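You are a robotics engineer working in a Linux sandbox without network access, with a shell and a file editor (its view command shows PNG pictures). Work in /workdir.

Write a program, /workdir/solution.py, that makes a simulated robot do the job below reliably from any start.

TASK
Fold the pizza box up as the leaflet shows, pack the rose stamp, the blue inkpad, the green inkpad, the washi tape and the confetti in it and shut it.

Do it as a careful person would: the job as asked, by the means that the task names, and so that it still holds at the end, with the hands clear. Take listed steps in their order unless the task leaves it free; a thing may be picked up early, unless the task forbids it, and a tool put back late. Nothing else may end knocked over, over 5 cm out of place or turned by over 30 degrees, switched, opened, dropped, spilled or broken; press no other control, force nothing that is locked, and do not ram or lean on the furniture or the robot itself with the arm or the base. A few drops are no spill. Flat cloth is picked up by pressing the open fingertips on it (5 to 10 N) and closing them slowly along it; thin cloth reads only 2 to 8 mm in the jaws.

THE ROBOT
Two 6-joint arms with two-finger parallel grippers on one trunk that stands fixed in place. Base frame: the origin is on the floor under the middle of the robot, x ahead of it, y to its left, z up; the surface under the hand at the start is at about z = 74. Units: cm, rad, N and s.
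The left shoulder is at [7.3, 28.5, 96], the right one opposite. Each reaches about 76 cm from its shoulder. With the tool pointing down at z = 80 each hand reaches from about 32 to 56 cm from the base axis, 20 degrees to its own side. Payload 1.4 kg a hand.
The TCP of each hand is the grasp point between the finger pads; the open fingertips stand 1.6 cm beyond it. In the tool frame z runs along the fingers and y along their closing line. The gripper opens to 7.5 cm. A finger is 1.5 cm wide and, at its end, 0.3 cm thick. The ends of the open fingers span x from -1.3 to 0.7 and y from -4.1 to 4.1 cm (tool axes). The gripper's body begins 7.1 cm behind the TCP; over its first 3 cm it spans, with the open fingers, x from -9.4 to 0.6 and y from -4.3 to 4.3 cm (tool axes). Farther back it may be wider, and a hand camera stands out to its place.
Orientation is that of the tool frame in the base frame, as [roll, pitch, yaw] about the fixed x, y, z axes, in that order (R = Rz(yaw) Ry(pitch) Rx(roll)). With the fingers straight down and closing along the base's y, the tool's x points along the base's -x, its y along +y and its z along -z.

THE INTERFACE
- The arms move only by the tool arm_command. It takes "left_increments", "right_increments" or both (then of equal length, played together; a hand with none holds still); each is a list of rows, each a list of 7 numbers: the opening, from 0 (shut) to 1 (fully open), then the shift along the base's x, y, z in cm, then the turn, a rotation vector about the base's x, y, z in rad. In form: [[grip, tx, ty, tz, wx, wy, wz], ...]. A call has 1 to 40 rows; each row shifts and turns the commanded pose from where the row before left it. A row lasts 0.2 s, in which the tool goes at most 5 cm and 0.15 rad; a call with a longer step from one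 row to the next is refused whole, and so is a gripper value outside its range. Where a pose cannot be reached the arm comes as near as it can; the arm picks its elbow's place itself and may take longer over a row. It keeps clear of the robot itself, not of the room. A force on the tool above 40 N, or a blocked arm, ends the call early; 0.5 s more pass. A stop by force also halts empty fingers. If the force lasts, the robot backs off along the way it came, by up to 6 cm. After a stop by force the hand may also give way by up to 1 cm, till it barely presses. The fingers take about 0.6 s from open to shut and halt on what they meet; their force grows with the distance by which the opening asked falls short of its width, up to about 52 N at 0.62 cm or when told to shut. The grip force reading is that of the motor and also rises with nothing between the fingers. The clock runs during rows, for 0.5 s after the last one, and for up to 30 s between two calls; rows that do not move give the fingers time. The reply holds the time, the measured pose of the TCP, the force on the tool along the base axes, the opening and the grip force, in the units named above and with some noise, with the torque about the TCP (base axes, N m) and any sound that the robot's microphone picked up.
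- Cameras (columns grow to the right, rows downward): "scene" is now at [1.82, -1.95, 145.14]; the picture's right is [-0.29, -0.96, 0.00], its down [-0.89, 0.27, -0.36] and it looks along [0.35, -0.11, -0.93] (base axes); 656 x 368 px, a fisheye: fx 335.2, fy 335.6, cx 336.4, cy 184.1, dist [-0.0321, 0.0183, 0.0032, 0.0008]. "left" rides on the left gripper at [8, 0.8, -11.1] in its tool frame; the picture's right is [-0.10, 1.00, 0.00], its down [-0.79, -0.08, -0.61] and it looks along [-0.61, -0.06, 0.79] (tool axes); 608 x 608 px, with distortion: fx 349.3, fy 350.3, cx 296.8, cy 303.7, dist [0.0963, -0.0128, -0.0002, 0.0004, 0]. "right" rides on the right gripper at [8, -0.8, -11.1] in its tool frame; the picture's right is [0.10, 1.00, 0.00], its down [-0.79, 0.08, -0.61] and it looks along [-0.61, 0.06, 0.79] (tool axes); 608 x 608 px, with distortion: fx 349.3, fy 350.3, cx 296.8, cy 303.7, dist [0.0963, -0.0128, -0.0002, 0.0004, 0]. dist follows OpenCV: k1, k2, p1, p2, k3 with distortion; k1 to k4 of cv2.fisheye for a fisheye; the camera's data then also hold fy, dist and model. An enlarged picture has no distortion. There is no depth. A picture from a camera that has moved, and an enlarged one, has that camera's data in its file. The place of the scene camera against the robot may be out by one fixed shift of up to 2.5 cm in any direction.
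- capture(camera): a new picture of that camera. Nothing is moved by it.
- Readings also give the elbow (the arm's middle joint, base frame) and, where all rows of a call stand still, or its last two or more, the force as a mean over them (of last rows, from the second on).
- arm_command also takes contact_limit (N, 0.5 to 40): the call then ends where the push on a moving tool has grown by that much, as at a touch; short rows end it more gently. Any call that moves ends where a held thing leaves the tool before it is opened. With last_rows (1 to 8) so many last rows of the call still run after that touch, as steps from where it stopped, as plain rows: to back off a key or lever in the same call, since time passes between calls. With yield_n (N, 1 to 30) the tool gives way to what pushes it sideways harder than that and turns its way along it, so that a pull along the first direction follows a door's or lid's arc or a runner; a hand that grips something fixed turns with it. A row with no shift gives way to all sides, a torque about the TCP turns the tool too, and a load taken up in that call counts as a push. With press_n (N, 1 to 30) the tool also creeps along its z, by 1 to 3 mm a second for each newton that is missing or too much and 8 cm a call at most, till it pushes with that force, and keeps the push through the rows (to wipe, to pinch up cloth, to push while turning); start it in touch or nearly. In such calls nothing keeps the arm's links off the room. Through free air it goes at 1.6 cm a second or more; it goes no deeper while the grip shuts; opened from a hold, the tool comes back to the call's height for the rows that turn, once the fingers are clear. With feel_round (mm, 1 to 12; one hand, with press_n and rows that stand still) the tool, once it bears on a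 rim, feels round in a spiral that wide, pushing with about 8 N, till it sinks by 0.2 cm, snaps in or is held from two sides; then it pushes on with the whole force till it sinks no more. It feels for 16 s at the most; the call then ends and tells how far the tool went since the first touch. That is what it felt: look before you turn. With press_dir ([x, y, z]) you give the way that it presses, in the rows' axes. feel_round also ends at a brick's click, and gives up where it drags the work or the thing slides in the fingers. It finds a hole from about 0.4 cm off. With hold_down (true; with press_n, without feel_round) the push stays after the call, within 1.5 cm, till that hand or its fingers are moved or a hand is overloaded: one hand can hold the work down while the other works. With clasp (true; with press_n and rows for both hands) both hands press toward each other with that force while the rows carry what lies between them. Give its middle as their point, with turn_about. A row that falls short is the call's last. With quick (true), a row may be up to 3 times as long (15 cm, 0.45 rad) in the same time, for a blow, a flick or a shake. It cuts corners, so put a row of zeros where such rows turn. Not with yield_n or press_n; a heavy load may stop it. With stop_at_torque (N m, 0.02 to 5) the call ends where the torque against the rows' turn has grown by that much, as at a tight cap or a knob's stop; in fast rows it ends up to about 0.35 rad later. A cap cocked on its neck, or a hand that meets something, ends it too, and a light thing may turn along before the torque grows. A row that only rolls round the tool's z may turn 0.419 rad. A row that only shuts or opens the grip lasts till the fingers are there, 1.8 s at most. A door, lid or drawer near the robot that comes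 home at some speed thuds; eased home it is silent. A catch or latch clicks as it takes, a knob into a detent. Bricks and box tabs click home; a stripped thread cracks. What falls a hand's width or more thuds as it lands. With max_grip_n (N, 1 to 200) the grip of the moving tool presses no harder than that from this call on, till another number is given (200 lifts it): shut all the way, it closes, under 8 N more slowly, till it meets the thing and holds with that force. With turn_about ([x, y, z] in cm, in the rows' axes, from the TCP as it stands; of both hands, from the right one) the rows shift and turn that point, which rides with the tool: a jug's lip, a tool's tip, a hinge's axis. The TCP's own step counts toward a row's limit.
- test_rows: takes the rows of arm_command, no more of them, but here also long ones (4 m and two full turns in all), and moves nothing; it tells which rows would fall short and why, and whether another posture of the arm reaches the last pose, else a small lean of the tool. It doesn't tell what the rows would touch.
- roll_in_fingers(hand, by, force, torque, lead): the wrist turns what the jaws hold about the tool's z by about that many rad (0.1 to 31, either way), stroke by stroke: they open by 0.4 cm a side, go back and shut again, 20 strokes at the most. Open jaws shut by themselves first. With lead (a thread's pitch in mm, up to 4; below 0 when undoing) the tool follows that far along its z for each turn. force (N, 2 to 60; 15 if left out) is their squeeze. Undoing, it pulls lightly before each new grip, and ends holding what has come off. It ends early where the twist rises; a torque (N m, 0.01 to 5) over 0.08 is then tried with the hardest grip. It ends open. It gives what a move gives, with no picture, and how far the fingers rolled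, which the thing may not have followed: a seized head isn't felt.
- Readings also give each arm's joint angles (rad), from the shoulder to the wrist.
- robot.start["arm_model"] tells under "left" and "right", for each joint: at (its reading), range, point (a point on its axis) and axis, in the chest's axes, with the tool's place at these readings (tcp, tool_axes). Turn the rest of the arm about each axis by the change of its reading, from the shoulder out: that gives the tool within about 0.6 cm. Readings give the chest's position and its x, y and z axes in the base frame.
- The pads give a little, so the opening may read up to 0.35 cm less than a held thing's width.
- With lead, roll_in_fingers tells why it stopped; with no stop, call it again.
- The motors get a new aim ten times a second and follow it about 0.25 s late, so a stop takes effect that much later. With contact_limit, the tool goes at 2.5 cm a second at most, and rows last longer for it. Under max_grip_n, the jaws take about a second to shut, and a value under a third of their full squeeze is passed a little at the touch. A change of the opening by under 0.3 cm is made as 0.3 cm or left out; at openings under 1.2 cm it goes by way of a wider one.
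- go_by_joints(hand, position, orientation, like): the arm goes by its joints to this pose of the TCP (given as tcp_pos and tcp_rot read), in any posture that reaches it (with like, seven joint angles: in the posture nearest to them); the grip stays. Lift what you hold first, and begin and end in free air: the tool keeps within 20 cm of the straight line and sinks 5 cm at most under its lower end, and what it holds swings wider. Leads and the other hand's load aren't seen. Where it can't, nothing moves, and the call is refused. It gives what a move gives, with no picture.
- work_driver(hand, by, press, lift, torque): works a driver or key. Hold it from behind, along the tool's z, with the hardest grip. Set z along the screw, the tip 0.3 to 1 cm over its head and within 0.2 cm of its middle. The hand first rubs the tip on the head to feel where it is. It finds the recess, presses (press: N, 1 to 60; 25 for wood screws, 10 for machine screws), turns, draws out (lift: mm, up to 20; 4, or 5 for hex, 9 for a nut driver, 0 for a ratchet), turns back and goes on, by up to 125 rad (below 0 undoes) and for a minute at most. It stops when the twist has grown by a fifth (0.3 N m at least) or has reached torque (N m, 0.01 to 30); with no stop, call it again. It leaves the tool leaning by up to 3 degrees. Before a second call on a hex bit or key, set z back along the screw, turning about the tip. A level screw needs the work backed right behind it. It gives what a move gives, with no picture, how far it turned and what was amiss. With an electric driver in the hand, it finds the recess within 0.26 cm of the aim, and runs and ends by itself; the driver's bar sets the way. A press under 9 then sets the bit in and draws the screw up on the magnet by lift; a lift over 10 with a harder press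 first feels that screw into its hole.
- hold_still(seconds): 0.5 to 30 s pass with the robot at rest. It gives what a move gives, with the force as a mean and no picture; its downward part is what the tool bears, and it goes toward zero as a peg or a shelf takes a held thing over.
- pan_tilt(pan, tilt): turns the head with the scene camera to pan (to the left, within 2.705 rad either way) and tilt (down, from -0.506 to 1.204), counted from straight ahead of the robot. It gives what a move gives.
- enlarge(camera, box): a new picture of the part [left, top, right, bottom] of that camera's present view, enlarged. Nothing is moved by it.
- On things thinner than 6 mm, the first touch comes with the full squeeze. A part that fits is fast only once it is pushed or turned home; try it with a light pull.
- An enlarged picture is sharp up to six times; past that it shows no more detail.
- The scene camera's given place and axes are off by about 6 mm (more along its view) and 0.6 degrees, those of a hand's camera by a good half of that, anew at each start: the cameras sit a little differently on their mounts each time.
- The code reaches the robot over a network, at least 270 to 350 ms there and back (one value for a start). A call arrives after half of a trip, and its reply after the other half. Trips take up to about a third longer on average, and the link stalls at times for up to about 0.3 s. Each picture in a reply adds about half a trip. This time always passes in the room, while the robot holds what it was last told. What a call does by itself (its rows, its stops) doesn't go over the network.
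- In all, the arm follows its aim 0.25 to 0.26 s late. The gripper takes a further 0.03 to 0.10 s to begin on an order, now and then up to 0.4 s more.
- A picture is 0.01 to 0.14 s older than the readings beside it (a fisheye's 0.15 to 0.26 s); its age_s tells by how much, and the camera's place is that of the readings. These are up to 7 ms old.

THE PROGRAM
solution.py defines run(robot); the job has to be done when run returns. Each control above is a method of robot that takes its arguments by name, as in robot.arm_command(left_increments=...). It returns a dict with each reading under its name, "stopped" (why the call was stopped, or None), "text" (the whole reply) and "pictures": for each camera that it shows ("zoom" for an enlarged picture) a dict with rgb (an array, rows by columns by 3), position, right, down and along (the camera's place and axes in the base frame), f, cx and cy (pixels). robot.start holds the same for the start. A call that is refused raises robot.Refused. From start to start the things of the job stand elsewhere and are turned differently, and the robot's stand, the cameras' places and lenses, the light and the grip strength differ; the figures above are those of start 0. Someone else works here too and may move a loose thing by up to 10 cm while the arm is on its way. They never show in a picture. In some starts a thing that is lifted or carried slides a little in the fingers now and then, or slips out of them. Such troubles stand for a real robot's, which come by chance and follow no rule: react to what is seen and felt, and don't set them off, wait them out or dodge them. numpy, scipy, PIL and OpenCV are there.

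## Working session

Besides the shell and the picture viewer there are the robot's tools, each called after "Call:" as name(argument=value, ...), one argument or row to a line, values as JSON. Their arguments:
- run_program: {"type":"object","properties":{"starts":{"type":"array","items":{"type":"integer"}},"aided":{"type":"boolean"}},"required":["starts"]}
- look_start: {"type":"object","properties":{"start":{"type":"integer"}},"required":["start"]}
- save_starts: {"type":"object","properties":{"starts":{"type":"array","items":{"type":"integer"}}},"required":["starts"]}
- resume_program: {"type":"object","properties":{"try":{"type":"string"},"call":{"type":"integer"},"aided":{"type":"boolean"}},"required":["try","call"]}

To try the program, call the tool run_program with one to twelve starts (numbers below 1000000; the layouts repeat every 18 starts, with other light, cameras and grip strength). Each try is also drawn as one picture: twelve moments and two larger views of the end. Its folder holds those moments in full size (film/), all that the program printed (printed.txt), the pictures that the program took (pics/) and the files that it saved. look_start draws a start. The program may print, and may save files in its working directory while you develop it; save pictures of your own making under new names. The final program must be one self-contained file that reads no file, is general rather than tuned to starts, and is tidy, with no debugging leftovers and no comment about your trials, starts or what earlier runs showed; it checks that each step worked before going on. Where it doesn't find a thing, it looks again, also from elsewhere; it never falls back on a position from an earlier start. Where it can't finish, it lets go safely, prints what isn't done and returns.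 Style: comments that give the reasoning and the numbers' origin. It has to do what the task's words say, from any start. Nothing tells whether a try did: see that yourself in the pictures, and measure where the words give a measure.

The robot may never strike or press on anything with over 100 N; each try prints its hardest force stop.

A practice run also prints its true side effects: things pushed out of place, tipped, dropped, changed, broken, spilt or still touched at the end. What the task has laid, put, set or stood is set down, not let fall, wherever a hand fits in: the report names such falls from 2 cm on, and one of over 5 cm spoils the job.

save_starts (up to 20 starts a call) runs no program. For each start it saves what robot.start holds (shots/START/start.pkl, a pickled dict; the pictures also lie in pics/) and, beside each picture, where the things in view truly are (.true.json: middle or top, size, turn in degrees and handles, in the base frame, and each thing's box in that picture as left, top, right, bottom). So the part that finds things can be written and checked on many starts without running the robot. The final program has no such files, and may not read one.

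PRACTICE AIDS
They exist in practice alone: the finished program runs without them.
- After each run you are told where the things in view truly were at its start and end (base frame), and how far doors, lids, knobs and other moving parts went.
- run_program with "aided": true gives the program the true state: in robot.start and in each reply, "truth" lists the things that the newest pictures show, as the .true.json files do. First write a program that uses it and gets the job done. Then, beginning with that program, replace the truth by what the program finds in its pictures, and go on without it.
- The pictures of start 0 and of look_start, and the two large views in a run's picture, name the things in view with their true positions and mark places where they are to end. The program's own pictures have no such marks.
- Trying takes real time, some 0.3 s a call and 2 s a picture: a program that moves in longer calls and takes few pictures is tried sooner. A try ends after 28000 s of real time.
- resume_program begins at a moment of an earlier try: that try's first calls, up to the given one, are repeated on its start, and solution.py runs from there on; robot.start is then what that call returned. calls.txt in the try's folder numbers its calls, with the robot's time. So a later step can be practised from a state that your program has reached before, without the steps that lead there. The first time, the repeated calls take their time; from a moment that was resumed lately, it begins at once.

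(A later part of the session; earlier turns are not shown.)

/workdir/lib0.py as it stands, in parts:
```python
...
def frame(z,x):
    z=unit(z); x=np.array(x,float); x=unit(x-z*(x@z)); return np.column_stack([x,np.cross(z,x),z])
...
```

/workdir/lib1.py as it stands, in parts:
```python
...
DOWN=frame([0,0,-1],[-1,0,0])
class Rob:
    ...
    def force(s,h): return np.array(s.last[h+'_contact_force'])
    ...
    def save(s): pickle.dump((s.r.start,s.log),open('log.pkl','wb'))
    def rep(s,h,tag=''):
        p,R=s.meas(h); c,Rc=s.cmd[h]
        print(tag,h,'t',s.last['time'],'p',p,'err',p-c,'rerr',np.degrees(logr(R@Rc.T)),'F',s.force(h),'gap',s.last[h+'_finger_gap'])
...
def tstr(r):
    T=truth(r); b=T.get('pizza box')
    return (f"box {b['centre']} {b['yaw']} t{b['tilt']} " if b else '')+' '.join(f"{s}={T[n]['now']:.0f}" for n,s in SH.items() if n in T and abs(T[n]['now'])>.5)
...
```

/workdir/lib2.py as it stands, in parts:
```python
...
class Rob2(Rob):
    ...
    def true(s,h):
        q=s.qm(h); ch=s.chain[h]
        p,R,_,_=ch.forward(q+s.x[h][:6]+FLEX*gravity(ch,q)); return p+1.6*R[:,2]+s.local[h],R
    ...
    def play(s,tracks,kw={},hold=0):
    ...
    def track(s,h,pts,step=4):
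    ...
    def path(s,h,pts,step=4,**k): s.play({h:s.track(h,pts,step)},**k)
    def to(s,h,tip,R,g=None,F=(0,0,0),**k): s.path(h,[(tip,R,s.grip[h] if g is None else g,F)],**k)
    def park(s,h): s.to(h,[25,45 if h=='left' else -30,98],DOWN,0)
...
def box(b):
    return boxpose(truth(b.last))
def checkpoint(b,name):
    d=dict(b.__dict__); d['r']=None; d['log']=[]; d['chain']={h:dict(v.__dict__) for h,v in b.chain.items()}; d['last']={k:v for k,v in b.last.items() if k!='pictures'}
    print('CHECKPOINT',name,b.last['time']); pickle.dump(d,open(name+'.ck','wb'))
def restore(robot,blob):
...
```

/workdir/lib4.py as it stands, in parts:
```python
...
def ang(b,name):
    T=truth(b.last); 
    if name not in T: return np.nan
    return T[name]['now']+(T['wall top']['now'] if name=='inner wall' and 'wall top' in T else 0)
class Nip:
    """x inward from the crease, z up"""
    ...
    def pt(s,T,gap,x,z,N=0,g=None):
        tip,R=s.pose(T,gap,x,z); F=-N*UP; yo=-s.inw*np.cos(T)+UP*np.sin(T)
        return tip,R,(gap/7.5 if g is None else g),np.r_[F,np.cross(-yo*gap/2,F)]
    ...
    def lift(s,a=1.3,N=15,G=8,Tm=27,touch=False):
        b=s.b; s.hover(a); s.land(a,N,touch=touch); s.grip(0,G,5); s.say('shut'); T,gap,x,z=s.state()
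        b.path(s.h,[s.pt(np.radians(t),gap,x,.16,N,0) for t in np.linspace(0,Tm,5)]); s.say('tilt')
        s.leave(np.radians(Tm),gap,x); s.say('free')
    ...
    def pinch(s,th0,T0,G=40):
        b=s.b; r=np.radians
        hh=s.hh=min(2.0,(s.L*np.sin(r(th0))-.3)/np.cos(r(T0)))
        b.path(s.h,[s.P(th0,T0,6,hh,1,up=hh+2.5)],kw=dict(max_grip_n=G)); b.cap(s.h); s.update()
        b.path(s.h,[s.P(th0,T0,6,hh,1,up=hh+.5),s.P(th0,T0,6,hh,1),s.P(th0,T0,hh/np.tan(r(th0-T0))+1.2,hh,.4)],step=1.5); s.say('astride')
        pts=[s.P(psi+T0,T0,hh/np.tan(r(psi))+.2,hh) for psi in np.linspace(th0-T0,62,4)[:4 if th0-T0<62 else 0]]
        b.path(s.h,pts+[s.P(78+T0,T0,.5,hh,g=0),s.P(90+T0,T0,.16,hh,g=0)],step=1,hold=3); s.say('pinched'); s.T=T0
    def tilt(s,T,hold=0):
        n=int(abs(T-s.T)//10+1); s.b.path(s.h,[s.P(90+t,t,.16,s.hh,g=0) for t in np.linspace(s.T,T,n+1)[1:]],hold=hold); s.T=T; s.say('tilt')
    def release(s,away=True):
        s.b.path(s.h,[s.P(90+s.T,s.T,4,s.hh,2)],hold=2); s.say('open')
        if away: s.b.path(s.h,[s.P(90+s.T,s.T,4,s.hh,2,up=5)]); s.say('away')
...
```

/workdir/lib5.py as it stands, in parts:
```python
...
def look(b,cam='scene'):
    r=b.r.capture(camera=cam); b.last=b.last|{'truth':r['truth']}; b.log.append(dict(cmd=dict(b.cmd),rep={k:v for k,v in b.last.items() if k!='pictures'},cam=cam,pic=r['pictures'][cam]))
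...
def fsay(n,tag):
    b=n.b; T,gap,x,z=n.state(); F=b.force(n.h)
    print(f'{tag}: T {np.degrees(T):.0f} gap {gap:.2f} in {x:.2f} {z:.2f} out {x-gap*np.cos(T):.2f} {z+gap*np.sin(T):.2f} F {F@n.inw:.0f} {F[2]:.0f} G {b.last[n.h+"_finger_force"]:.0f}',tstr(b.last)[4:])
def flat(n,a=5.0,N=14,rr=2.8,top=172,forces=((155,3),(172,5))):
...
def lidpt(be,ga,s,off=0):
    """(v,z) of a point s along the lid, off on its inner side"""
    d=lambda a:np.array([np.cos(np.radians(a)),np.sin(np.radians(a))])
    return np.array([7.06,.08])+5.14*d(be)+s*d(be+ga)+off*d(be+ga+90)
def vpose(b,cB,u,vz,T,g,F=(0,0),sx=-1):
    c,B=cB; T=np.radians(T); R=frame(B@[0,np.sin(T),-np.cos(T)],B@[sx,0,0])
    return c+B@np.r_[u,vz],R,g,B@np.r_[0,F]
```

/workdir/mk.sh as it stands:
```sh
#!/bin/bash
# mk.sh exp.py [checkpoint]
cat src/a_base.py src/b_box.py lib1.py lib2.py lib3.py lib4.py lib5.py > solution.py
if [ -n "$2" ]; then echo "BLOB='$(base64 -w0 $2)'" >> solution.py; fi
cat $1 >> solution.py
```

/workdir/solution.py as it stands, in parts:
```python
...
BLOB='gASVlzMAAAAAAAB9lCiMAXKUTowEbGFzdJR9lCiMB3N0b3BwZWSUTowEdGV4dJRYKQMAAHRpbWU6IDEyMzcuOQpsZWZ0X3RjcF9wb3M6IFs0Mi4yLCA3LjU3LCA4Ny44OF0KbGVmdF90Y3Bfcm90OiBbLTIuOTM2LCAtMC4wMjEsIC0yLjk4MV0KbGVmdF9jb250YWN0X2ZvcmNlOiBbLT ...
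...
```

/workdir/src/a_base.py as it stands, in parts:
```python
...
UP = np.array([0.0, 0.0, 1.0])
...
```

Call:
resume_program(
  try="041_start16",
  call=560,
  aided=true,
)

```text
start 16: the program ran to its end; ended at 1293 s after 39 calls; force stops 0; side effects: kit box front is still touched; kit box lid is still touched; kit ink blue is still touched; picture: runs/042_start16/film.png
truly, at the start (base frame, cm): pizza box middle [42.8, 14.5, 74.1], turned 0.0 degrees; rose stamp middle [49.5, -10.6, 75.4], turned -85.0 degrees; blue inkpad middle [56.7, -10.4, 75.3], turned -94.0 degrees; green inkpad middle [56.7, -17.6, 75.3], turned -86.0 degrees; washi tape middle [49.5, -17.7, 75.3], turned -90.0 degrees; confetti middle [42.3, -14.0, 75.4], turned -90.0 degrees; pizza box left front ear middle [32.2, 4.8, 74.1], turned to -0.0 degrees (shut 90.0, open 0.0); pizza box left side middle [32.1, 14.5, 74.1], turned to -0.0 degrees (shut 90.0, open 0.0); pizza box front wall middle [42.8, 4.8, 74.1], turned to -0.0 degrees (shut 90.0, open 0.0); pizza box wall top middle [42.8, 2.0, 74.1], turned to -0.0 degrees (shut 90.0, open 0.0); pizza box inner wall middle [42.8, -0.8, 74.1], turned to -0.0 degrees (shut 90.0, open 0.0); pizza box left back ear middle [32.2, 24.1, 74.1], turned to 0.0 degrees (shut 90.0, open 0.0); pizza box back wall middle [42.8, 24.1, 74.1], turned to -0.0 degrees (shut 90.0, open 0.0); pizza box right front ear middle [53.5, 4.8, 74.1], turned to -0.0 degrees (shut 90.0, open 0.0); pizza box right side middle [53.6, 14.5, 74.1], turned to -0.0 degrees (shut 90.0, open 0.0); pizza box left lid wing middle [33.2, 33.7, 74.1], turned to 0.0 degrees (shut 90.0, open 0.0)
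truly, at the end (base frame, cm): pizza box middle [42.6, 5.5, 74.1], turned 10.0 degrees; rose stamp middle [49.5, -10.6, 75.4], turned -85.0 degrees; blue inkpad middle [56.7, -10.5, 75.3], turned -94.0 degrees; green inkpad middle [56.7, -17.6, 75.3], turned -86.0 degrees; washi tape middle [49.5, -17.7, 75.3], turned -90.0 degrees; confetti middle [42.3, -14.0, 75.4], turned -90.0 degrees; pizza box lid flap middle [43.2, 2.0, 86.0], turned to 97.1 degrees (shut 90.0, open 0.0); pizza box front wall middle [43.8, -1.5, 76.7], turned to 89.5 degrees (shut 90.0, open 0.0); pizza box inner wall middle [43.7, -0.9, 76.7], turned to 84.2 degrees (shut 90.0, open 0.0); pizza box lid middle [42.1, 8.1, 83.5], turned to 57.2 degrees (shut 90.0, open 0.0); pizza box wall top middle [43.8, -1.2, 79.3], turned to 95.0 degrees (shut 90.0, open 0.0); pizza box right side middle [50.6, 6.9, 76.7], turned to 90.6 degrees (shut 90.0, open 0.0); pizza box right lid wing middle [50.0, 7.9, 82.2], turned to 90.8 degrees (shut 90.0, open 0.0); pizza box left lid wing middle [34.7, 5.3, 82.2], turned to 87.5 degrees (shut 90.0, open 0.0); gift goods tray middle [49.5, -14.0, 74.6], turned -90.0 degrees; pizza box left front ear middle [38.6, -2.1, 76.7], turned to 89.6 degrees (shut 90.0, open 0.0)
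truly, parts that move: pizza box left front ear turns from 90 (shut) to 0 (open) degrees: -0 at the start, -0 to 90.6 on the way, 89.6 at the end; pizza box left side turns from 90 (shut) to 0 (open) degrees: -0 at the start, -0 to 89.7 on the way, 89.7 at the end; pizza box front wall turns from 90 (shut) to 0 (open) degrees: -0 at the start, -0 to 90.5 on the way, 89.5 at the end; pizza box wall top turns from 90 (shut) to 0 (open) degrees: -0 at the start, -0 to 95.1 on the way, 95 at the end; pizza box inner wall turns from 90 (shut) to 0 (open) degrees: -0 at the start, -0 to 97.1 on the way, 84.2 at the end; pizza box left back ear turns from 90 (shut) to 0 (open) degrees: 0 at the start, 0 to 90.1 on the way, 90.1 at the end; pizza box back wall turns from 90 (shut) to 0 (open) degrees: -0 at the start, -0 to 90.5 on the way, 90.5 at the end; pizza box right front ear turns from 90 (shut) to 0 (open) degrees: -0 at the start, -0 to 90 on the way, 90 at the end
front wall [(np.float64(69.77362288684274), 1)]
unreachable right [56.8  0.9 82. ] 1.82 [0.3  1.58 0.03 1.17 0.75 0.46]
clipped right [0.   0.   0.25 0.   0.   0.  ]
alone [-0.69 -1.89 12.37] [-1.4  2.6  0.4] box [42.8, 8.8, 74.1] 0.0 t0 RS=91 LFE=90 FW=90 WT=84 IW=95 LID=52 FL=97 LW=87 RW=91
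80 68 [-0.1  -2.85 10.83] [-6.   2.8  0.8] box [43.0, 8.5, 74.1] 1.0 t0 RS=91 LFE=90 FW=90 WT=84 IW=95 LID=61 FL=97 LW=87 RW=91
76 78 [-0.11 -3.38  9.61] [-3.   2.2 -0.1] box [43.0, 8.5, 74.1] 1.0 t0 LS=89 RS=91 LFE=90 FW=90 WT=84 IW=95 LID=68 FL=97 LW=87 RW=91
76 85 [-0.06 -3.59  9.16] [-2.9  2.   2.1] box [43.1, 8.5, 74.1] 1.0 t0 LS=89 RS=91 LFE=90 FW=90 WT=84 IW=95 LID=70 FL=97 LW=87 RW=91
78 91 [-0.09 -3.63  9.06] [-1.7  3.8 10.1] box [43.1, 8.5, 74.1] 1.0 t0 LS=89 RS=91 LFE=90 FW=90 WT=84 IW=95 LID=70 FL=97 LW=87 RW=91
88 90 [ 0.   -4.19  9.03] [-0.1  3.3 15.7] box [43.2, 8.0, 74.1] 1.0 t0 LS=89 RS=91 LFE=90 FW=89 WT=86 IW=94 LID=71 FL=97 LW=87 RW=91
press [-0.01 -4.22  8.82] [-2.2  5.9 24.8] box [43.2, 8.0, 74.1] 1.0 t0 LS=89 RS=91 LFE=90 FW=90 WT=94 IW=87 LID=71 FL=97 LW=88 RW=91
free [-0.03 -4.25  9.  ] [-1.5  5.3 13.2] box [43.2, 8.0, 74.1] 1.0 t0 LS=90 RS=91 LFE=90 FW=90 WT=95 IW=85 LID=71 FL=97 LW=88 RW=91
free [ 0.   -4.27  9.04] [-1.7  4.3  8.9] box [43.2, 7.9, 74.1] 1.0 t0 LS=90 RS=91 LFE=90 FW=90 WT=95 IW=84 LID=71 FL=97 LW=88 RW=91
free [ 0.09 -5.05  9.11] [2.  0.2 4.9] box [43.2, 7.2, 74.1] 1.0 t0 LS=90 RS=91 LFE=90 FW=90 WT=95 IW=84 LID=71 FL=97 LW=88 RW=91
free [ 0.04 -5.46 10.31] [-6.   3.7 -1.7] box [43.1, 6.3, 74.1] 4.0 t0 RS=91 LFE=90 FW=90 WT=95 IW=84 LID=65 FL=97 LW=88 RW=91
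free [ 0.07 -5.47 14.22] [-2.7  1.7 -1.4] box [42.6, 5.6, 74.1] 9.0 t0 RS=91 LFE=90 FW=90 WT=95 IW=84 LID=57 FL=97 LW=88 RW=91
wait [ 0.08 -5.55 14.24] [-0.8  0.7 -0.5] box [42.6, 5.5, 74.1] 10.0 t0 RS=91 LFE=90 FW=90 WT=95 IW=84 LID=57 FL=97 LW=88 RW=91
CHECKPOINT shut 1292.5
```

```bash
cd /workdir; cat > e23.py <<'E'
def run(robot):
    b=restore(robot,BLOB); look(b,'left'); cB=box(b); h='left'
    def say(t):
        look(b,'right'); tip=(b.true(h)[0]-cB[0])@cB[1]; print(t,tip,b.force(h),(b.true('right')[0]-cB[0])@cB[1],b.force('right'),tstr(b.last))
    V=lambda vz,T,g,F=(0,0),u=-1:vpose(b,cB,u,vz,T,g,F)
    P=lambda be,ga,s,off,T,F=(0,0):V(lidpt(be,ga,s,off),T,0,F)
    n=Nip(b,'right','front wall',side=1); r=np.radians
    G=lambda x,z:n.pt(r(-50),0,x,z)
    b.path('right',[n.pt(r(-40),2.2,1.1,6),n.pt(r(-50),2.2,-2,7.5),G(-2,7.5)],hold=3); say('alone')
    b.path(h,[P(90,60,11.3,-.2,-25,(0,-1))],step=1); say('60')
    b.path('right',[G(.6,7.6)],step=.7); say('g1')
    b.path('right',[G(1.6,7.6)],step=.7); say('g2')
    b.path(h,[P(90,70,11.3,-.2,-25,(0,-1))],step=1); say('70')
    b.path(h,[P(90,76,11.3,-.2,-25,(0,-1))],step=1); say('76')
    b.path('right',[G(-2,7.6),G(-6,12)],step=2); say('g3')
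    for be,ga,T in [(90,83,-20),(90,89,-20)]:
        b.path(h,[P(be,ga,11.3,-.2,T,(0,-1))],step=1); say(f'{be} {ga}')
    b.path(h,[P(90,90,11.3,0,-20,(0,-10))],hold=2); say('press')
    for z in (.3,1.5,3,6):
        b.path(h,[P(90,90,11.3,-z,-20)],step=1);say('free')
    b.path(h,[P(90,90,0,-16,-20)]); say('free')
    b.last=robot.hold_still(seconds=20); look(b); say('wait')
    checkpoint(b,'shut'); b.save()
E
./mk.sh e23.py runs/041_start16/half.ck
```

```text
(no output)
```

Call:
resume_program(
  try="041_start16",
  call=560,
  aided=true,
)

```text
start 16: the program ran to its end; ended at 1293 s after 34 calls; force stops 0; side effects: none; picture: runs/043_start16/film.png
truly, at the start (base frame, cm): pizza box middle [42.8, 14.5, 74.1], turned 0.0 degrees; rose stamp middle [49.5, -10.6, 75.4], turned -85.0 degrees; blue inkpad middle [56.7, -10.4, 75.3], turned -94.0 degrees; green inkpad middle [56.7, -17.6, 75.3], turned -86.0 degrees; washi tape middle [49.5, -17.7, 75.3], turned -90.0 degrees; confetti middle [42.3, -14.0, 75.4], turned -90.0 degrees; pizza box left front ear middle [32.2, 4.8, 74.1], turned to -0.0 degrees (shut 90.0, open 0.0); pizza box left side middle [32.1, 14.5, 74.1], turned to -0.0 degrees (shut 90.0, open 0.0); pizza box front wall middle [42.8, 4.8, 74.1], turned to -0.0 degrees (shut 90.0, open 0.0); pizza box wall top middle [42.8, 2.0, 74.1], turned to -0.0 degrees (shut 90.0, open 0.0); pizza box inner wall middle [42.8, -0.8, 74.1], turned to -0.0 degrees (shut 90.0, open 0.0); pizza box left back ear middle [32.2, 24.1, 74.1], turned to 0.0 degrees (shut 90.0, open 0.0); pizza box back wall middle [42.8, 24.1, 74.1], turned to -0.0 degrees (shut 90.0, open 0.0); pizza box right front ear middle [53.5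, 4.8, 74.1], turned to -0.0 degrees (shut 90.0, open 0.0); pizza box right side middle [53.6, 14.5, 74.1], turned to -0.0 degrees (shut 90.0, open 0.0); pizza box left lid wing middle [33.2, 33.7, 74.1], turned to 0.0 degrees (shut 90.0, open 0.0)
truly, at the end (base frame, cm): pizza box middle [43.2, 7.5, 74.1], turned 1.0 degrees; rose stamp middle [49.5, -10.6, 75.4], turned -85.0 degrees; pizza box inside top [43.2, 7.7, 74.2], turned 1.0 degrees; blue inkpad middle [56.7, -10.4, 75.3], turned -94.0 degrees; green inkpad middle [56.7, -17.6, 75.3], turned -86.0 degrees; washi tape middle [49.5, -17.7, 75.3], turned -90.0 degrees; confetti middle [42.3, -14.0, 75.4], turned -90.0 degrees; pizza box lid flap middle [43.1, 12.3, 90.1], turned to 96.8 degrees (shut 90.0, open 0.0); pizza box wall top middle [43.4, 0.7, 79.3], turned to 83.9 degrees (shut 90.0, open 0.0); pizza box lid middle [43.0, 16.1, 84.5], turned to 54.2 degrees (shut 90.0, open 0.0); pizza box front wall middle [43.4, 0.5, 76.7], turned to 89.5 degrees (shut 90.0, open 0.0); pizza box inner wall middle [43.4, 1.1, 76.8], turned to 95.2 degrees (shut 90.0, open 0.0); pizza box left front ear middle [38.2, 0.6, 76.7], turned to 89.6 degrees (shut 90.0, open 0.0); pizza box left lid wing middle [35.1, 13.9, 84.3], turned to 84.5 degrees (shut 90.0, open 0.0); pizza box right lid wing middle [50.7, 14.3, 84.3], turned to 90.8 degrees (shut 90.0, open 0.0); gift goods tray middle [49.5, -14.0, 74.6], turned -90.0 degrees
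truly, parts that move: pizza box left front ear turns from 90 (shut) to 0 (open) degrees: -0 at the start, -0 to 90.6 on the way, 89.6 at the end; pizza box left side turns from 90 (shut) to 0 (open) degrees: -0 at the start, -0 to 89.5 on the way, 89.5 at the end; pizza box front wall turns from 90 (shut) to 0 (open) degrees: -0 at the start, -0 to 90.4 on the way, 89.5 at the end; pizza box wall top turns from 90 (shut) to 0 (open) degrees: -0 at the start, -0 to 83.9 on the way, 83.9 at the end; pizza box inner wall turns from 90 (shut) to 0 (open) degrees: -0 at the start, -0 to 95.3 on the way, 95.2 at the end; pizza box left back ear turns from 90 (shut) to 0 (open) degrees: 0 at the start, 0 to 90 on the way, 90 at the end; pizza box back wall turns from 90 (shut) to 0 (open) degrees: -0 at the start, -0 to 90.5 on the way, 85.7 at the end; pizza box right front ear turns from 90 (shut) to 0 (open) degrees: -0 at the start, -0 to -0 on the way, -0 at the end
7.2 ] [ 1.2  0.1 -0.4] box [43.0, 8.1, 74.1] 1.0 t0 LS=89 RS=91 LFE=90 FW=90 WT=84 IW=95 BW=90 LID=65 FL=97 LW=87
g1 [-0.3  -3.68 10.08] [ 1.5 -0.8  0.8] [-0.39 -6.68  7.84] [-5.5 -1.7  2.1] box [43.0, 8.1, 74.1] 1.0 t0 LS=89 RS=91 LFE=90 FW=90 WT=84 IW=95 LID=65 FL=97 LW=87
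g2 [-0.3  -3.67 10.07] [ 0.5 -1.3  0.4] [-0.27 -5.83  7.82] [-0.3 -1.3  1. ] box [43.0, 8.1, 74.1] 1.0 t0 LS=89 RS=91 LFE=90 FW=90 WT=84 IW=95 LID=65 FL=109 LW=87
70 [-0.1  -4.14  8.72] [-1.5  1.9  3.6] [-0.24 -5.86  7.75] [-0.9 -1.9  0.6] box [43.2, 8.3, 74.1] 1.0 t0 LS=89 RS=91 LFE=90 FW=90 WT=84 IW=95 BW=90 LID=73 FL=111 LW=87
76 [ 0.07 -4.28  8.03] [-2.6  2.9  3.3] [-0.06 -6.02  7.5 ] [-1.  -2.1  0. ] box [43.4, 8.4, 74.1] 1.0 t0 LS=89 LFE=90 LBE=90 FW=90 WT=84 IW=95 BW=90 LID=77 FL=111 LW=88
g3 [ 0.05 -4.35  8.02] [-0.7  1.2  2.2] [ -0.42 -13.07  11.51] [ 0.   0.8 -1.7] box [43.4, 8.3, 74.1] 1.0 t0 LS=89 LFE=90 LBE=90 FW=90 WT=84 IW=95 BW=90 LID=77 FL=98 LW=88
90 83 [-0.04 -4.93  5.97] [-3.3  2.2  0.4] [ -0.42 -13.06  11.47] [0.3 0.8 0.3] box [43.2, 8.0, 74.1] 1.0 t0 LS=89 RS=91 LFE=90 FW=90 WT=84 IW=95 BW=90 LID=88 FL=97 LW=88
90 89 [ 0.04 -4.94  5.15] [ 3.1 -1.4  1.5] [ -0.42 -13.06  11.48] [ 0.1  0.2 -0.2] box [43.3, 8.0, 74.1] 1.0 t0 LS=90 RS=91 LFE=90 FW=90 WT=84 IW=95 BW=90 LID=92 FL=97 LW=88
press [ 0.01 -4.86  4.92] [ 1.1  1.  12.6] [ -0.41 -13.06  11.49] [ 0.5 -0.5 -1. ] box [43.3, 8.0, 74.1] 1.0 t0 LS=90 RS=91 LFE=90 FW=90 WT=84 IW=95 BW=90 LID=92 FL=97 LW=88
free [ 0.07 -5.08  5.22] [ 2.9 -0.3  0.1] [ -0.41 -13.04  11.52] [ 0.2  0.  -0.5] box [43.3, 7.9, 74.1] 1.0 t0 LS=90 RS=91 LFE=90 FW=90 WT=84 IW=95 BW=90 LID=92 FL=97 LW=88
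free [-0.1  -5.13  5.4 ] [-0.6  0.4 -0.3] [ -0.41 -13.04  11.53] [-0.8  0.4 -0.1] box [43.3, 7.8, 74.1] 1.0 t0 LS=90 RS=91 LFE=90 FW=90 WT=84 IW=95 BW=90 LID=92 FL=97 LW=88
free [-0.05 -5.15  6.88] [ 1.  -0.5  0. ] [ -0.4  -13.04  11.54] [-0.3 -0.1 -0.5] box [43.3, 7.8, 74.1] 1.0 t0 LS=90 RS=91 LFE=90 FW=90 WT=84 IW=95 BW=89 LID=86 FL=97 LW=88
free [-0.12 -5.13  9.93] [-0.5  0.7 -1.4] [ -0.4  -13.04  11.55] [-0.4  1.   0.2] box [43.2, 7.6, 74.1] 1.0 t0 LS=90 RS=91 LFE=90 FW=90 WT=84 IW=95 LID=73 FL=97 LW=88
free [-0.08  5.94 19.98] [ 5.8 -0.9  0.5] [ -0.41 -13.02  11.56] [-0.7 -0.1 -0.1] box [43.2, 7.5, 74.1] 1.0 t0 LFE=90 FW=90 WT=84 IW=95 LID=54 FL=97 LW=84 RW=91
wait [-0.02  6.05 20.  ] [ 1.7  0.5 -0.4] [ -0.34 -13.02  11.62] [-0.1  0.1 -0.8] box [43.2, 7.5, 74.1] 1.0 t0 LFE=90 FW=90 WT=84 IW=95 LID=54 FL=97 LW=84 RW=91
CHECKPOINT shut 1291.8
```

```bash
cd /workdir; grep -n " 979\.\| 980\." runs/036_start16/calls.txt; cat > e24.py <<'E'
def run(robot):
    b=restore(robot,BLOB); b.to('left',[35,32,88],DOWN,1); look(b); c,B=box(b)
    R=frame(B@[0,np.sin(.6),-np.cos(.6)],B@[0,-1,0]); tip=c+B@[8.13,-2,2.3]
    b.path('right',[(tip+UP*9,R,.6,(0,0,0)),(tip,R,.6,(0,0,0))],hold=1); b.to('right',tip,R,0,hold=4,kw=dict(max_grip_n=40)); b.rep('right','holder')
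    b.to('right',tip+[4,0,0],R,0,hold=1,step=1.5); b.to('right',tip+[4,0,0],R,.6,hold=2); b.to('right',tip+[4,-4,9],R); b.park('right'); look(b); print(tstr(b.last))
    n=Nip(b,'left','left lid wing'); b.local['left']=np.r_[.8*n.inw[:2],-.1]
    n.lift(Tm=30,touch=True)
    n.pinch(ang(b,n.name),-20); n.tilt(35); n.release(False); b.path('left',[n.P(110,20,5,n.hh,2.5,up=1),n.P(90,0,5,n.hh,2.5,up=5)]); n.say('away')
    b.local['left'][:2]*=.3
    if ang(b,n.name)<50: return
    flat(n,forces=((155,3),(163,6))); b.local['left'][:2]=0
    flat(Nip(b,'left','right lid wing'),a=4.6,forces=((150,2),(155,3)))
    checkpoint(b,'wings')
    n=Nip(b,'left','lid flap')
    for k in range(4):
        n.lift(touch=k==0,Tm=25 if k==0 else 33)
        if ang(b,n.name)>16: break
    n.pinch(ang(b,n.name),-25); n.tilt(0); look(b)
    m=Nip(b,'right','front wall',side=1); r=np.radians; b.local['right']=np.zeros(3)
    b.path('right',[m.pt(r(-40),2.2,0,10)]); look(b,'right')
    b.path('right',[m.pt(r(-40),2.2,1.1,6.5)],step=2); b.path('right',[m.pt(r(-40),2.2,1.1,4.8,4)],step=.4,hold=1); fsay(m,'V'); look(b,'right'); print(n.hh,n.side)
    checkpoint(b,'pinched'); b.save()
E
./mk.sh e24.py runs/036_start16/right.ck
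```

```text
409:409 979.4 s arm_command
410:410 979.8 s capture
```

Call:
resume_program(
  try="036_start16",
  call=410,
  aided=true,
)

```text
start 16: the program ran to its end; ended at 1130 s after 76 calls; force stops 0; side effects: kit box roll is still touched; kit box flap is still touched; picture: runs/044_start16/film.png
truly, at the start (base frame, cm): pizza box middle [42.8, 14.5, 74.1], turned 0.0 degrees; rose stamp middle [49.5, -10.6, 75.4], turned -85.0 degrees; blue inkpad middle [56.7, -10.4, 75.3], turned -94.0 degrees; green inkpad middle [56.7, -17.6, 75.3], turned -86.0 degrees; washi tape middle [49.5, -17.7, 75.3], turned -90.0 degrees; confetti middle [42.3, -14.0, 75.4], turned -90.0 degrees; pizza box left front ear middle [32.2, 4.8, 74.1], turned to -0.0 degrees (shut 90.0, open 0.0); pizza box left side middle [32.1, 14.5, 74.1], turned to -0.0 degrees (shut 90.0, open 0.0); pizza box front wall middle [42.8, 4.8, 74.1], turned to -0.0 degrees (shut 90.0, open 0.0); pizza box wall top middle [42.8, 2.0, 74.1], turned to -0.0 degrees (shut 90.0, open 0.0); pizza box inner wall middle [42.8, -0.8, 74.1], turned to -0.0 degrees (shut 90.0, open 0.0); pizza box left back ear middle [32.2, 24.1, 74.1], turned to 0.0 degrees (shut 90.0, open 0.0); pizza box back wall middle [42.8, 24.1, 74.1], turned to -0.0 degrees (shut 90.0, open 0.0); pizza box right front ear middle [53.5, 4.8, 74.1], turned to -0.0 degrees (shut 90.0, open 0.0); pizza box right side middle [53.6, 14.5, 74.1], turned to -0.0 degrees (shut 90.0, open 0.0); pizza box left lid wing middle [33.2, 33.7, 74.1], turned to 0.0 degrees (shut 90.0, open 0.0)
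truly, at the end (base frame, cm): pizza box middle [39.7, 13.4, 74.1], turned -1.0 degrees; rose stamp middle [49.5, -10.6, 75.4], turned -85.0 degrees; pizza box inside top [39.7, 13.6, 74.2], turned -1.0 degrees; blue inkpad middle [56.7, -10.4, 75.3], turned -94.0 degrees; washi tape middle [49.5, -17.7, 75.3], turned -90.0 degrees; confetti middle [42.3, -14.0, 75.4], turned -90.0 degrees; pizza box wall top middle [39.5, 6.7, 79.3], turned to 83.9 degrees (shut 90.0, open 0.0); pizza box lid flap middle [40.3, 38.9, 76.3], turned to 88.5 degrees (shut 90.0, open 0.0); pizza box front wall middle [39.5, 6.4, 76.7], turned to 90.5 degrees (shut 90.0, open 0.0); pizza box inner wall middle [39.5, 7.0, 76.8], turned to 95.3 degrees (shut 90.0, open 0.0); pizza box right front ear middle [44.7, 6.5, 76.7], turned to 90.0 degrees (shut 90.0, open 0.0); pizza box lid middle [40.1, 32.3, 74.1], turned to 0.1 degrees (shut 90.0, open 0.0); pizza box left lid wing middle [32.2, 32.8, 76.1], turned to 84.4 degrees (shut 90.0, open 0.0); pizza box right lid wing middle [48.1, 32.4, 76.1], turned to 82.0 degrees (shut 90.0, open 0.0); pizza box left side middle [31.5, 13.6, 76.7], turned to 89.0 degrees (shut 90.0, open 0.0); pizza box right side middle [47.8, 13.2, 76.7], turned to 89.7 degrees (shut 90.0, open 0.0)
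truly, parts that move: pizza box left front ear turns from 90 (shut) to 0 (open) degrees: -0 at the start, -0 to 90.8 on the way, 90.8 at the end; pizza box left side turns from 90 (shut) to 0 (open) degrees: -0 at the start, -0 to 89 on the way, 89 at the end; pizza box front wall turns from 90 (shut) to 0 (open) degrees: -0 at the start, -0 to 90.5 on the way, 90.5 at the end; pizza box wall top turns from 90 (shut) to 0 (open) degrees: -0 at the start, -0 to 83.9 on the way, 83.9 at the end; pizza box inner wall turns from 90 (shut) to 0 (open) degrees: -0 at the start, -0 to 97.2 on the way, 95.3 at the end; pizza box left back ear turns from 90 (shut) to 0 (open) degrees: 0 at the start, 0 to 88.6 on the way, 87.8 at the end; pizza box back wall turns from 90 (shut) to 0 (open) degrees: -0 at the start, -0.2 to -0 on the way, -0 at the end; pizza box right front ear turns from 90 (shut) to 0 (open) degrees: -0 at the start, -0 to 90 on the way, 90 at the end
8 G 0 box [39.9, 13.1, 74.1] -2.0 t0 LS=89 RS=90 LBE=88 RBE=88 FL=1 LW=85 RW=61
  free: T 8 gap 7.38 x 5.19 z 6.67 Fz -2 G 0 box [39.9, 13.1, 74.1] -2.0 t0 LS=89 RS=90 LBE=88 RBE=88 FL=1 LW=85 RW=61
right lid wing [(np.float64(0.27368544742575907), 1), (np.float64(0.31804226281947723), -1)]
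  land: T 7 gap 7.35 x 4.78 z 0.10 Fz 14 G 0 box [39.9, 13.0, 74.1] -1.0 t0 LS=89 RS=90 LBE=88 RBE=88 FL=1 LW=84 RW=61
  up: T 32 gap 3.06 x 4.93 z -0.27 Fz 11 G 0 box [39.9, 13.0, 74.1] -1.0 t0 LS=89 RS=90 LBE=88 RBE=88 FL=1 LW=84 RW=135
  2: T 29 gap 2.55 x 4.61 z -0.05 Fz 5 G 0 box [39.9, 13.0, 74.1] -1.0 t0 LS=89 RS=90 LBE=88 RBE=88 FL=1 LW=84 RW=146
  3: T 26 gap 2.22 x 4.60 z -0.03 Fz 7 G 0 box [39.8, 13.0, 74.1] -1.0 t0 LS=89 RS=90 LBE=88 RBE=88 FL=1 LW=84 RW=153
  back: T 8 gap 7.38 x 4.38 z 0.09 Fz 14 G 0 box [39.8, 13.0, 74.1] -1.0 t0 LS=89 RS=90 LBE=88 RBE=88 FL=1 LW=84 RW=83
  free: T 8 gap 7.41 x 4.43 z 6.70 Fz -3 G 0 box [39.8, 13.0, 74.1] -1.0 t0 LS=89 RS=90 LBE=88 RBE=88 FL=1 LW=84 RW=83
CHECKPOINT wings 1067.6
lid flap [(np.float64(333.6611076625743), 1), (np.float64(0.037663438351941414), -1)]
  local [ 0.    0.   -0.57]
  shut: T -1 gap 5.40 x 0.33 z 0.09 Fz 15 G 10 box [39.8, 13.6, 74.1] -1.0 t0 LS=89 RS=90 LBE=88 RBE=88 FL=1 LW=84 RW=83
  tilt: T 23 gap 2.70 x 0.05 z 0.12 Fz 15 G 0 box [39.9, 13.7, 74.1] -1.0 t0 LS=89 RS=90 LBE=88 RBE=88 FL=10 LW=84 RW=83
  free: T 13 gap 7.50 x 0.48 z 6.54 Fz -2 G 0 box [39.9, 13.8, 74.1] -1.0 t0 LS=89 RS=90 LBE=88 RBE=88 FL=10 LW=84 RW=83
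  shut: T -1 gap 5.52 x 0.42 z 0.11 Fz 14 G 5 box [39.9, 14.5, 74.1] -1.0 t0 LS=89 RS=90 LBE=88 RBE=88 FL=10 LW=84 RW=83
  tilt: T 31 gap 4.62 x 0.38 z 0.18 Fz 10 G 6 box [39.9, 14.4, 74.1] -1.0 t0 LS=89 RS=90 LBE=88 RBE=87 FL=51 LW=84 RW=83
  free: T 17 gap 7.50 x 0.59 z 6.64 Fz -1 G 0 box [39.9, 13.6, 74.1] -1.0 t0 LS=89 RS=90 LBE=88 RBE=87 FL=22 LW=84 RW=82
  astride: T -25 gap 2.70 x -1.30 z 1.56 Fz 2 G 0 box [39.9, 13.6, 74.1] -1.0 t0 LS=89 RS=90 LBE=88 RBE=87 FL=22 LW=84 RW=82
  pinched: T -26 gap 0.15 x -0.87 z 3.00 Fz 0 G 51 box [39.7, 13.3, 74.1] -1.0 t0 LS=89 RS=90 LBE=88 RBE=87 FL=63 LW=84 RW=82
  tilt: T -1 gap 0.15 x 0.36 z 3.19 Fz -1 G 51 box [39.6, 13.4, 74.2] -1.0 t0 LS=89 RS=90 LBE=88 RBE=87 FL=88 LW=84 RW=82
front wall [(np.float64(76.78953278387488), 1)]
NOTE ['heard: click, click']
V: T -39 gap 2.19 in 0.78 5.21 out -0.91 3.82 F -2 6 G 2 [39.7, 13.4, 74.1] -1.0 t0 LFE=91 RFE=90 FW=90 WT=84 IW=95 FL=88 LW=84 RW=82
1.508958216134415 -1
CHECKPOINT pinched 1128.9
```

```bash
cd /workdir; tail -1 runs/044_start16/calls.txt; cat > e25.py <<'E'
def run(robot):
    b=restore(robot,BLOB); look(b,'left'); cB=box(b); h='left'
    def say(t):
        look(b,'right'); tip=(b.true(h)[0]-cB[0])@cB[1]; print(t,tip[1:],b.force(h)[1:],((b.true('right')[0]-cB[0])@cB[1])[1:],b.force('right')[1:],tstr(b.last).replace('LFE=90 ','').replace('FW=90 WT=84 IW=95',''))
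    V=lambda vz,T,g,F=(0,0),u=-.3:vpose(b,cB,u,vz,T,g,F)
    P=lambda be,ga,s,off,T,F=(0,0):V(lidpt(be,ga,s,off),T,0,F)
    def fl(be,ga,th,r,off=0): return lidpt(be,ga,13.2+r*np.cos(np.radians(th))-off*np.sin(np.radians(th)),r*np.sin(np.radians(th))+off*np.cos(np.radians(th)))
    n=Nip(b,'right','front wall',side=1); r=np.radians
    for be,ga,T in [(10,5,8),(25,8,15),(45,10,25),(65,10,35),(80,10,40),(92,10,45)]:
        b.path(h,[V(fl(be,ga,90+T-be-ga,3.0),T,0)],step=2); say(f'{be}')
    b.path(h,[V(fl(be,10,90+T-be-10,3.0),T,0) for be,T in ((70,35),(48,18))],step=2); b.path(h,[V(fl(48,10,50,3),18,.6)],hold=2); b.path(h,[V(fl(48,10,50,8),18,.6)]); look(b); print(tstr(b.last))
    b.path(h,[V(lidpt(45,9,13.2)+[6,8],-30,0),V(lidpt(45,9,10,-2),-50,0)]); say('behind')
    for be,ga,T in [(60,8,-45),(80,10,-35),(90,15,-30),(90,35,-25),(90,46,-25)]:
        b.path(h,[P(be,ga,9.5,-.4,T)],step=2); say(f'{be} {ga}')
    checkpoint(b,'half'); b.save()
E
./mk.sh e25.py runs/044_start16/pinched.ck
```

```text
486 1129.2 s capture
```

Call:
resume_program(
  try="044_start16",
  call=486,
  aided=true,
)

```text
start 16: the program ran to its end; ended at 1164 s after 29 calls; force stops 0; side effects: kit box front is still touched; kit box lid is still touched; picture: runs/045_start16/film.png
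truly, at the start (base frame, cm): pizza box middle [42.8, 14.5, 74.1], turned 0.0 degrees; rose stamp middle [49.5, -10.6, 75.4], turned -85.0 degrees; blue inkpad middle [56.7, -10.4, 75.3], turned -94.0 degrees; green inkpad middle [56.7, -17.6, 75.3], turned -86.0 degrees; washi tape middle [49.5, -17.7, 75.3], turned -90.0 degrees; confetti middle [42.3, -14.0, 75.4], turned -90.0 degrees; pizza box left front ear middle [32.2, 4.8, 74.1], turned to -0.0 degrees (shut 90.0, open 0.0); pizza box left side middle [32.1, 14.5, 74.1], turned to -0.0 degrees (shut 90.0, open 0.0); pizza box front wall middle [42.8, 4.8, 74.1], turned to -0.0 degrees (shut 90.0, open 0.0); pizza box wall top middle [42.8, 2.0, 74.1], turned to -0.0 degrees (shut 90.0, open 0.0); pizza box inner wall middle [42.8, -0.8, 74.1], turned to -0.0 degrees (shut 90.0, open 0.0); pizza box left back ear middle [32.2, 24.1, 74.1], turned to 0.0 degrees (shut 90.0, open 0.0); pizza box back wall middle [42.8, 24.1, 74.1], turned to -0.0 degrees (shut 90.0, open 0.0); pizza box right front ear middle [53.5, 4.8, 74.1], turned to -0.0 degrees (shut 90.0, open 0.0); pizza box right side middle [53.6, 14.5, 74.1], turned to -0.0 degrees (shut 90.0, open 0.0); pizza box left lid wing middle [33.2, 33.7, 74.1], turned to 0.0 degrees (shut 90.0, open 0.0)
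truly, at the end (base frame, cm): pizza box middle [47.7, 10.6, 74.4], turned 1.0 degrees; rose stamp middle [49.5, -10.6, 75.4], turned -85.0 degrees; pizza box inside top [47.7, 10.7, 74.6], turned 1.0 degrees; blue inkpad middle [56.7, -10.4, 75.3], turned -94.0 degrees; washi tape middle [49.5, -17.7, 75.3], turned -90.0 degrees; confetti middle [42.3, -14.0, 75.4], turned -90.0 degrees; pizza box left front ear middle [42.5, 3.7, 76.7], turned to 90.8 degrees (shut 90.0, open 0.0); pizza box left lid wing middle [39.6, 16.8, 83.5], turned to 82.8 degrees (shut 90.0, open 0.0); pizza box left side middle [39.5, 10.3, 77.0], turned to 88.9 degrees (shut 90.0, open 0.0); pizza box wall top middle [47.8, 3.7, 79.3], turned to 84.3 degrees (shut 90.0, open 0.0); pizza box front wall middle [47.8, 3.4, 76.7], turned to 90.5 degrees (shut 90.0, open 0.0); pizza box inner wall middle [47.8, 4.1, 76.8], turned to 94.8 degrees (shut 90.0, open 0.0); pizza box lid middle [47.5, 18.8, 84.0], turned to 75.5 degrees (shut 90.0, open 0.0); pizza box lid flap middle [47.6, 14.2, 91.2], turned to 32.7 degrees (shut 90.0, open 0.0); pizza box left back ear middle [42.2, 17.3, 77.3], turned to 87.5 degrees (shut 90.0, open 0.0); pizza box back wall middle [47.5, 19.6, 76.4], turned to 37.0 degrees (shut 90.0, open 0.0)
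truly, parts that move: pizza box left front ear turns from 90 (shut) to 0 (open) degrees: -0 at the start, -0 to 90.8 on the way, 90.8 at the end; pizza box left side turns from 90 (shut) to 0 (open) degrees: -0 at the start, -0 to 89 on the way, 88.9 at the end; pizza box front wall turns from 90 (shut) to 0 (open) degrees: -0 at the start, -0 to 90.5 on the way, 90.5 at the end; pizza box wall top turns from 90 (shut) to 0 (open) degrees: -0 at the start, -0 to 84.4 on the way, 84.3 at the end; pizza box inner wall turns from 90 (shut) to 0 (open) degrees: -0 at the start, -0 to 95.3 on the way, 94.8 at the end; pizza box left back ear turns from 90 (shut) to 0 (open) degrees: 0 at the start, 0 to 88.3 on the way, 87.5 at the end; pizza box back wall turns from 90 (shut) to 0 (open) degrees: -0 at the start, -0.2 to 37 on the way, 37 at the end; pizza box right front ear turns from 90 (shut) to 0 (open) degrees: -0 at the start, -0 to -0 on the way, -0 at the end
0 [24.6   7.08] [-0.4 -0.9] [-7.1   4.48] [-0.6  6.8] box [39.7, 13.5, 74.1] -1.0 t0 LS=89 RS=90  LID=7 FL=83 LW=84 RW=82
25 [22.36 12.07] [ 1.4 -1.7] [-7.12  4.49] [-1.1  5.5] box [39.7, 13.6, 74.4] -2.0 t2 LS=89 RS=90  LID=14 FL=73 LW=84 RW=82
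45 [17.39 17.29] [ 2.  -0.3] [-7.08  4.44] [-3.7  7.5] box [39.8, 13.6, 74.3] -2.0 t2 LS=89 RS=90  LID=15 FL=60 LW=84 RW=82
unreachable left [39.59 24.33 94.51] 0.97 [0.4  0.64 1.19 1.54 2.13 0.46]
clipped left [ 0.    0.    0.   -0.04  0.    0.  ]
65 [10.81 19.63] [ 3.9 -1.6] [-6.99  4.52] [-1.2  4.8] box [40.0, 13.6, 74.1] -2.0 t0 LS=89  LID=13 FL=49 LW=84 RW=82
unreachable left [39.51 19.43 95.21] 11.37 [0.54 0.88 0.75 1.54 2.16 0.64]
clipped left [ 0.    0.    0.   -0.04  0.    0.  ]
80 [ 1.3  19.06] [0.  3.3] [-7.57  3.74] [-0.1  2.7] box [48.7, 11.4, 75.5] -2.0 t10 LS=89  LID=72 FL=8 LW=84 RW=82
unreachable left [39.44 15.42 94.82] 19.79 [0.63 1.25 0.03 1.54 2.19 0.77]
clipped left [ 0.    0.    0.27 -0.04  0.    0.  ]
NOTE ['left hand out of reach, approached as far as the arm can: row 5 (row 5: the arm would meet the other arm; short by 0.8 cm and 0.017 rad)']
92 [-1.89 17.67] [8.3 8.9] [-8.11  3.44] [-3.5  3.1] box [49.7, 9.6, 74.1] -11.0 t0 LS=89  LID=72 FL=17 LW=84 RW=81
unreachable left [39.56 22.79 94.93] 2.89 [0.44 0.68 1.11 1.54 2.12 0.5 ]
clipped left [ 0.    0.    0.   -0.04  0.    0.  ]
NOTE ['stopped in row 1 (right hand): the held thing left the tool; the commanded pose is now the measured one']
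box [47.2, 12.3, 74.1] 5.0 t0 LS=89 RS=90 LFE=90 LBE=88 FW=90 WT=84 IW=95 LID=43 FL=33 LW=83
unreachable left [39.83 37.85 96.96] 5.99 [-0.41  0.7   0.95  1.54  1.1  -0.49]
clipped left [ 0.    0.    0.   -0.04  0.    0.  ]
behind [18.35 10.85] [-0.2  1.1] [-7.63  3.62] [-0.1  0. ] box [47.2, 12.3, 74.1] 5.0 t0 LS=89 LBE=88  LID=43 FL=33 LW=83 RW=80
60 8 [13.51 12.99] [ 2.7 -0.5] [-7.63  3.62] [-0.4  0.3] box [47.2, 12.3, 74.1] 5.0 t0 LS=89 LBE=88  LID=52 FL=33 LW=83 RW=80
80 10 [ 8.62 14.34] [ 2.2 -0.8] [-7.63  3.62] [-0.3 -0.3] box [47.1, 12.4, 74.1] 6.0 t0 LS=89 LBE=88  BW=31 LID=65 FL=33 LW=83
90 15 [ 5.12 14.2 ] [-0.2 -0.5] [-7.63  3.62] [-0.4 -0.2] box [47.1, 12.4, 74.1] 6.0 t0 LS=89 LBE=88  BW=35 LID=76 FL=33 LW=83
90 35 [ 4.33 13.34] [6.  5.3] [-8.24  3.49] [-2.5  2. ] box [47.4, 11.3, 74.3] 3.0 t1 LS=89 LFE=91 LBE=88  BW=36 LID=76 FL=33 LW=83
90 46 [ 3.8  12.74] [9.5 6.5] [-8.7   3.34] [-4.1  2.2] box [47.7, 10.6, 74.4] 1.0 t3 LS=89 LFE=91 LBE=88  BW=37 LID=76 FL=33 LW=83
CHECKPOINT half 1163.5
```

```bash
cd /workdir; cat >> lib5.py <<'E'
def vpose(b,cB,u,vz,T,g,F=(0,0),sx=-1,lean=0):
    c,B=cB; T=np.radians(T); R=frame(B@[np.tan(np.radians(lean)),np.sin(T),-np.cos(T)],B@[sx,0,0])
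    return c+B@np.r_[u,vz],R,g,B@np.r_[0,F]
def fl(be,ga,th,r,off=0): return lidpt(be,ga,13.2+r*np.cos(np.radians(th))-off*np.sin(np.radians(th)),r*np.sin(np.radians(th))+off*np.cos(np.radians(th)))
E
cat > e25.py <<'E'
def run(robot):
    b=restore(robot,BLOB); look(b,'left'); cB=box(b); h='left'
    def say(t):
        look(b,'right'); tip=(b.true(h)[0]-cB[0])@cB[1]; print(t,tip[1:],b.force(h)[1:],((b.true('right')[0]-cB[0])@cB[1])[1:],b.force('right')[1:],tstr(b.last).replace('LFE=90 ','').replace('FW=90 WT=84 IW=95',''))
    V=lambda vz,T,g,F=(0,0),u=-.3,lean=0:vpose(b,cB,u,vz,T,g,F,lean=lean)
    P=lambda be,ga,s,off,T,F=(0,0):V(lidpt(be,ga,s,off),T,0,F,lean=15)
    n=Nip(b,'right','front wall',side=1); r=np.radians
    b.path(h,[V(fl(be,ga,90+T-be-ga,3.0),T,0) for be,ga,T in [(10,5,8),(25,8,15),(45,10,25),(25,6,0)]],step=2)
    b.path(h,[V(fl(22,4,60,3),0,.6)],hold=2); b.path(h,[V(fl(22,4,60,8),0,.6)]); look(b); print(tstr(b.last))
    b.path(h,[V(lidpt(20,3,13.2)+[8,9],-30,0,lean=15),V(lidpt(20,3,13.2)+[6,-1],-55,0),V(lidpt(20,3,11.5,-1.5),-60,0)]); say('behind')
    for be,ga,T in [(40,8,-55),(60,8,-45),(80,10,-35),(90,15,-30),(90,35,-25),(90,46,-25)]:
        b.path(h,[P(be,ga,10,-.4,T)],step=2); say(f'{be} {ga}')
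    checkpoint(b,'half')
    G=lambda vz,T=-45:n.pt(r(T),0,vz[0]+7.06,vz[1])
    b.path('right',[n.pt(r(-40),2.2,1.1,6),n.pt(r(-45),2.2,-4,7.5),G([-12,13]),G([-10,16.5]),G(fl(90,46,45,3.2,-1.5))],hold=1); say('above')
    for ga,th in [(48,55),(52,70),(56,85),(60,98),(67,102),(73,102)]:
        b.play({'right':(lambda t:(t[0][-1:]*1,t[1][-1:]))(b.track('right',[G(fl(90,ga,th,3.1,-.3))])),h:(lambda t:(t[0][-1:]*1,t[1][-1:]))(b.track(h,[P(90,ga,10,-.3,-25)]))},hold=1); say(f'g {ga} {th}')
    b.path('right',[G([-9,7.5]),G([-12,12])],step=2); say('g3')
    for be,ga,T in [(90,83,-20),(90,89,-20)]:
        b.path(h,[P(be,ga,10,-.2,T,(0,-1))],step=1); say(f'{be} {ga}')
    b.path(h,[P(90,90,10,0,-20,(0,-10))],hold=2); say('press')
    for z in (1.5,3,6):
        b.path(h,[P(90,90,10,-z,-20)],step=1);say('free')
    b.path(h,[P(90,90,0,-16,-20)]); say('free')
    b.last=robot.hold_still(seconds=20); look(b); say('wait')
    checkpoint(b,'shut'); b.save()
E
./mk.sh e25.py runs/044_start16/pinched.ck
```

```text
(no output)
```

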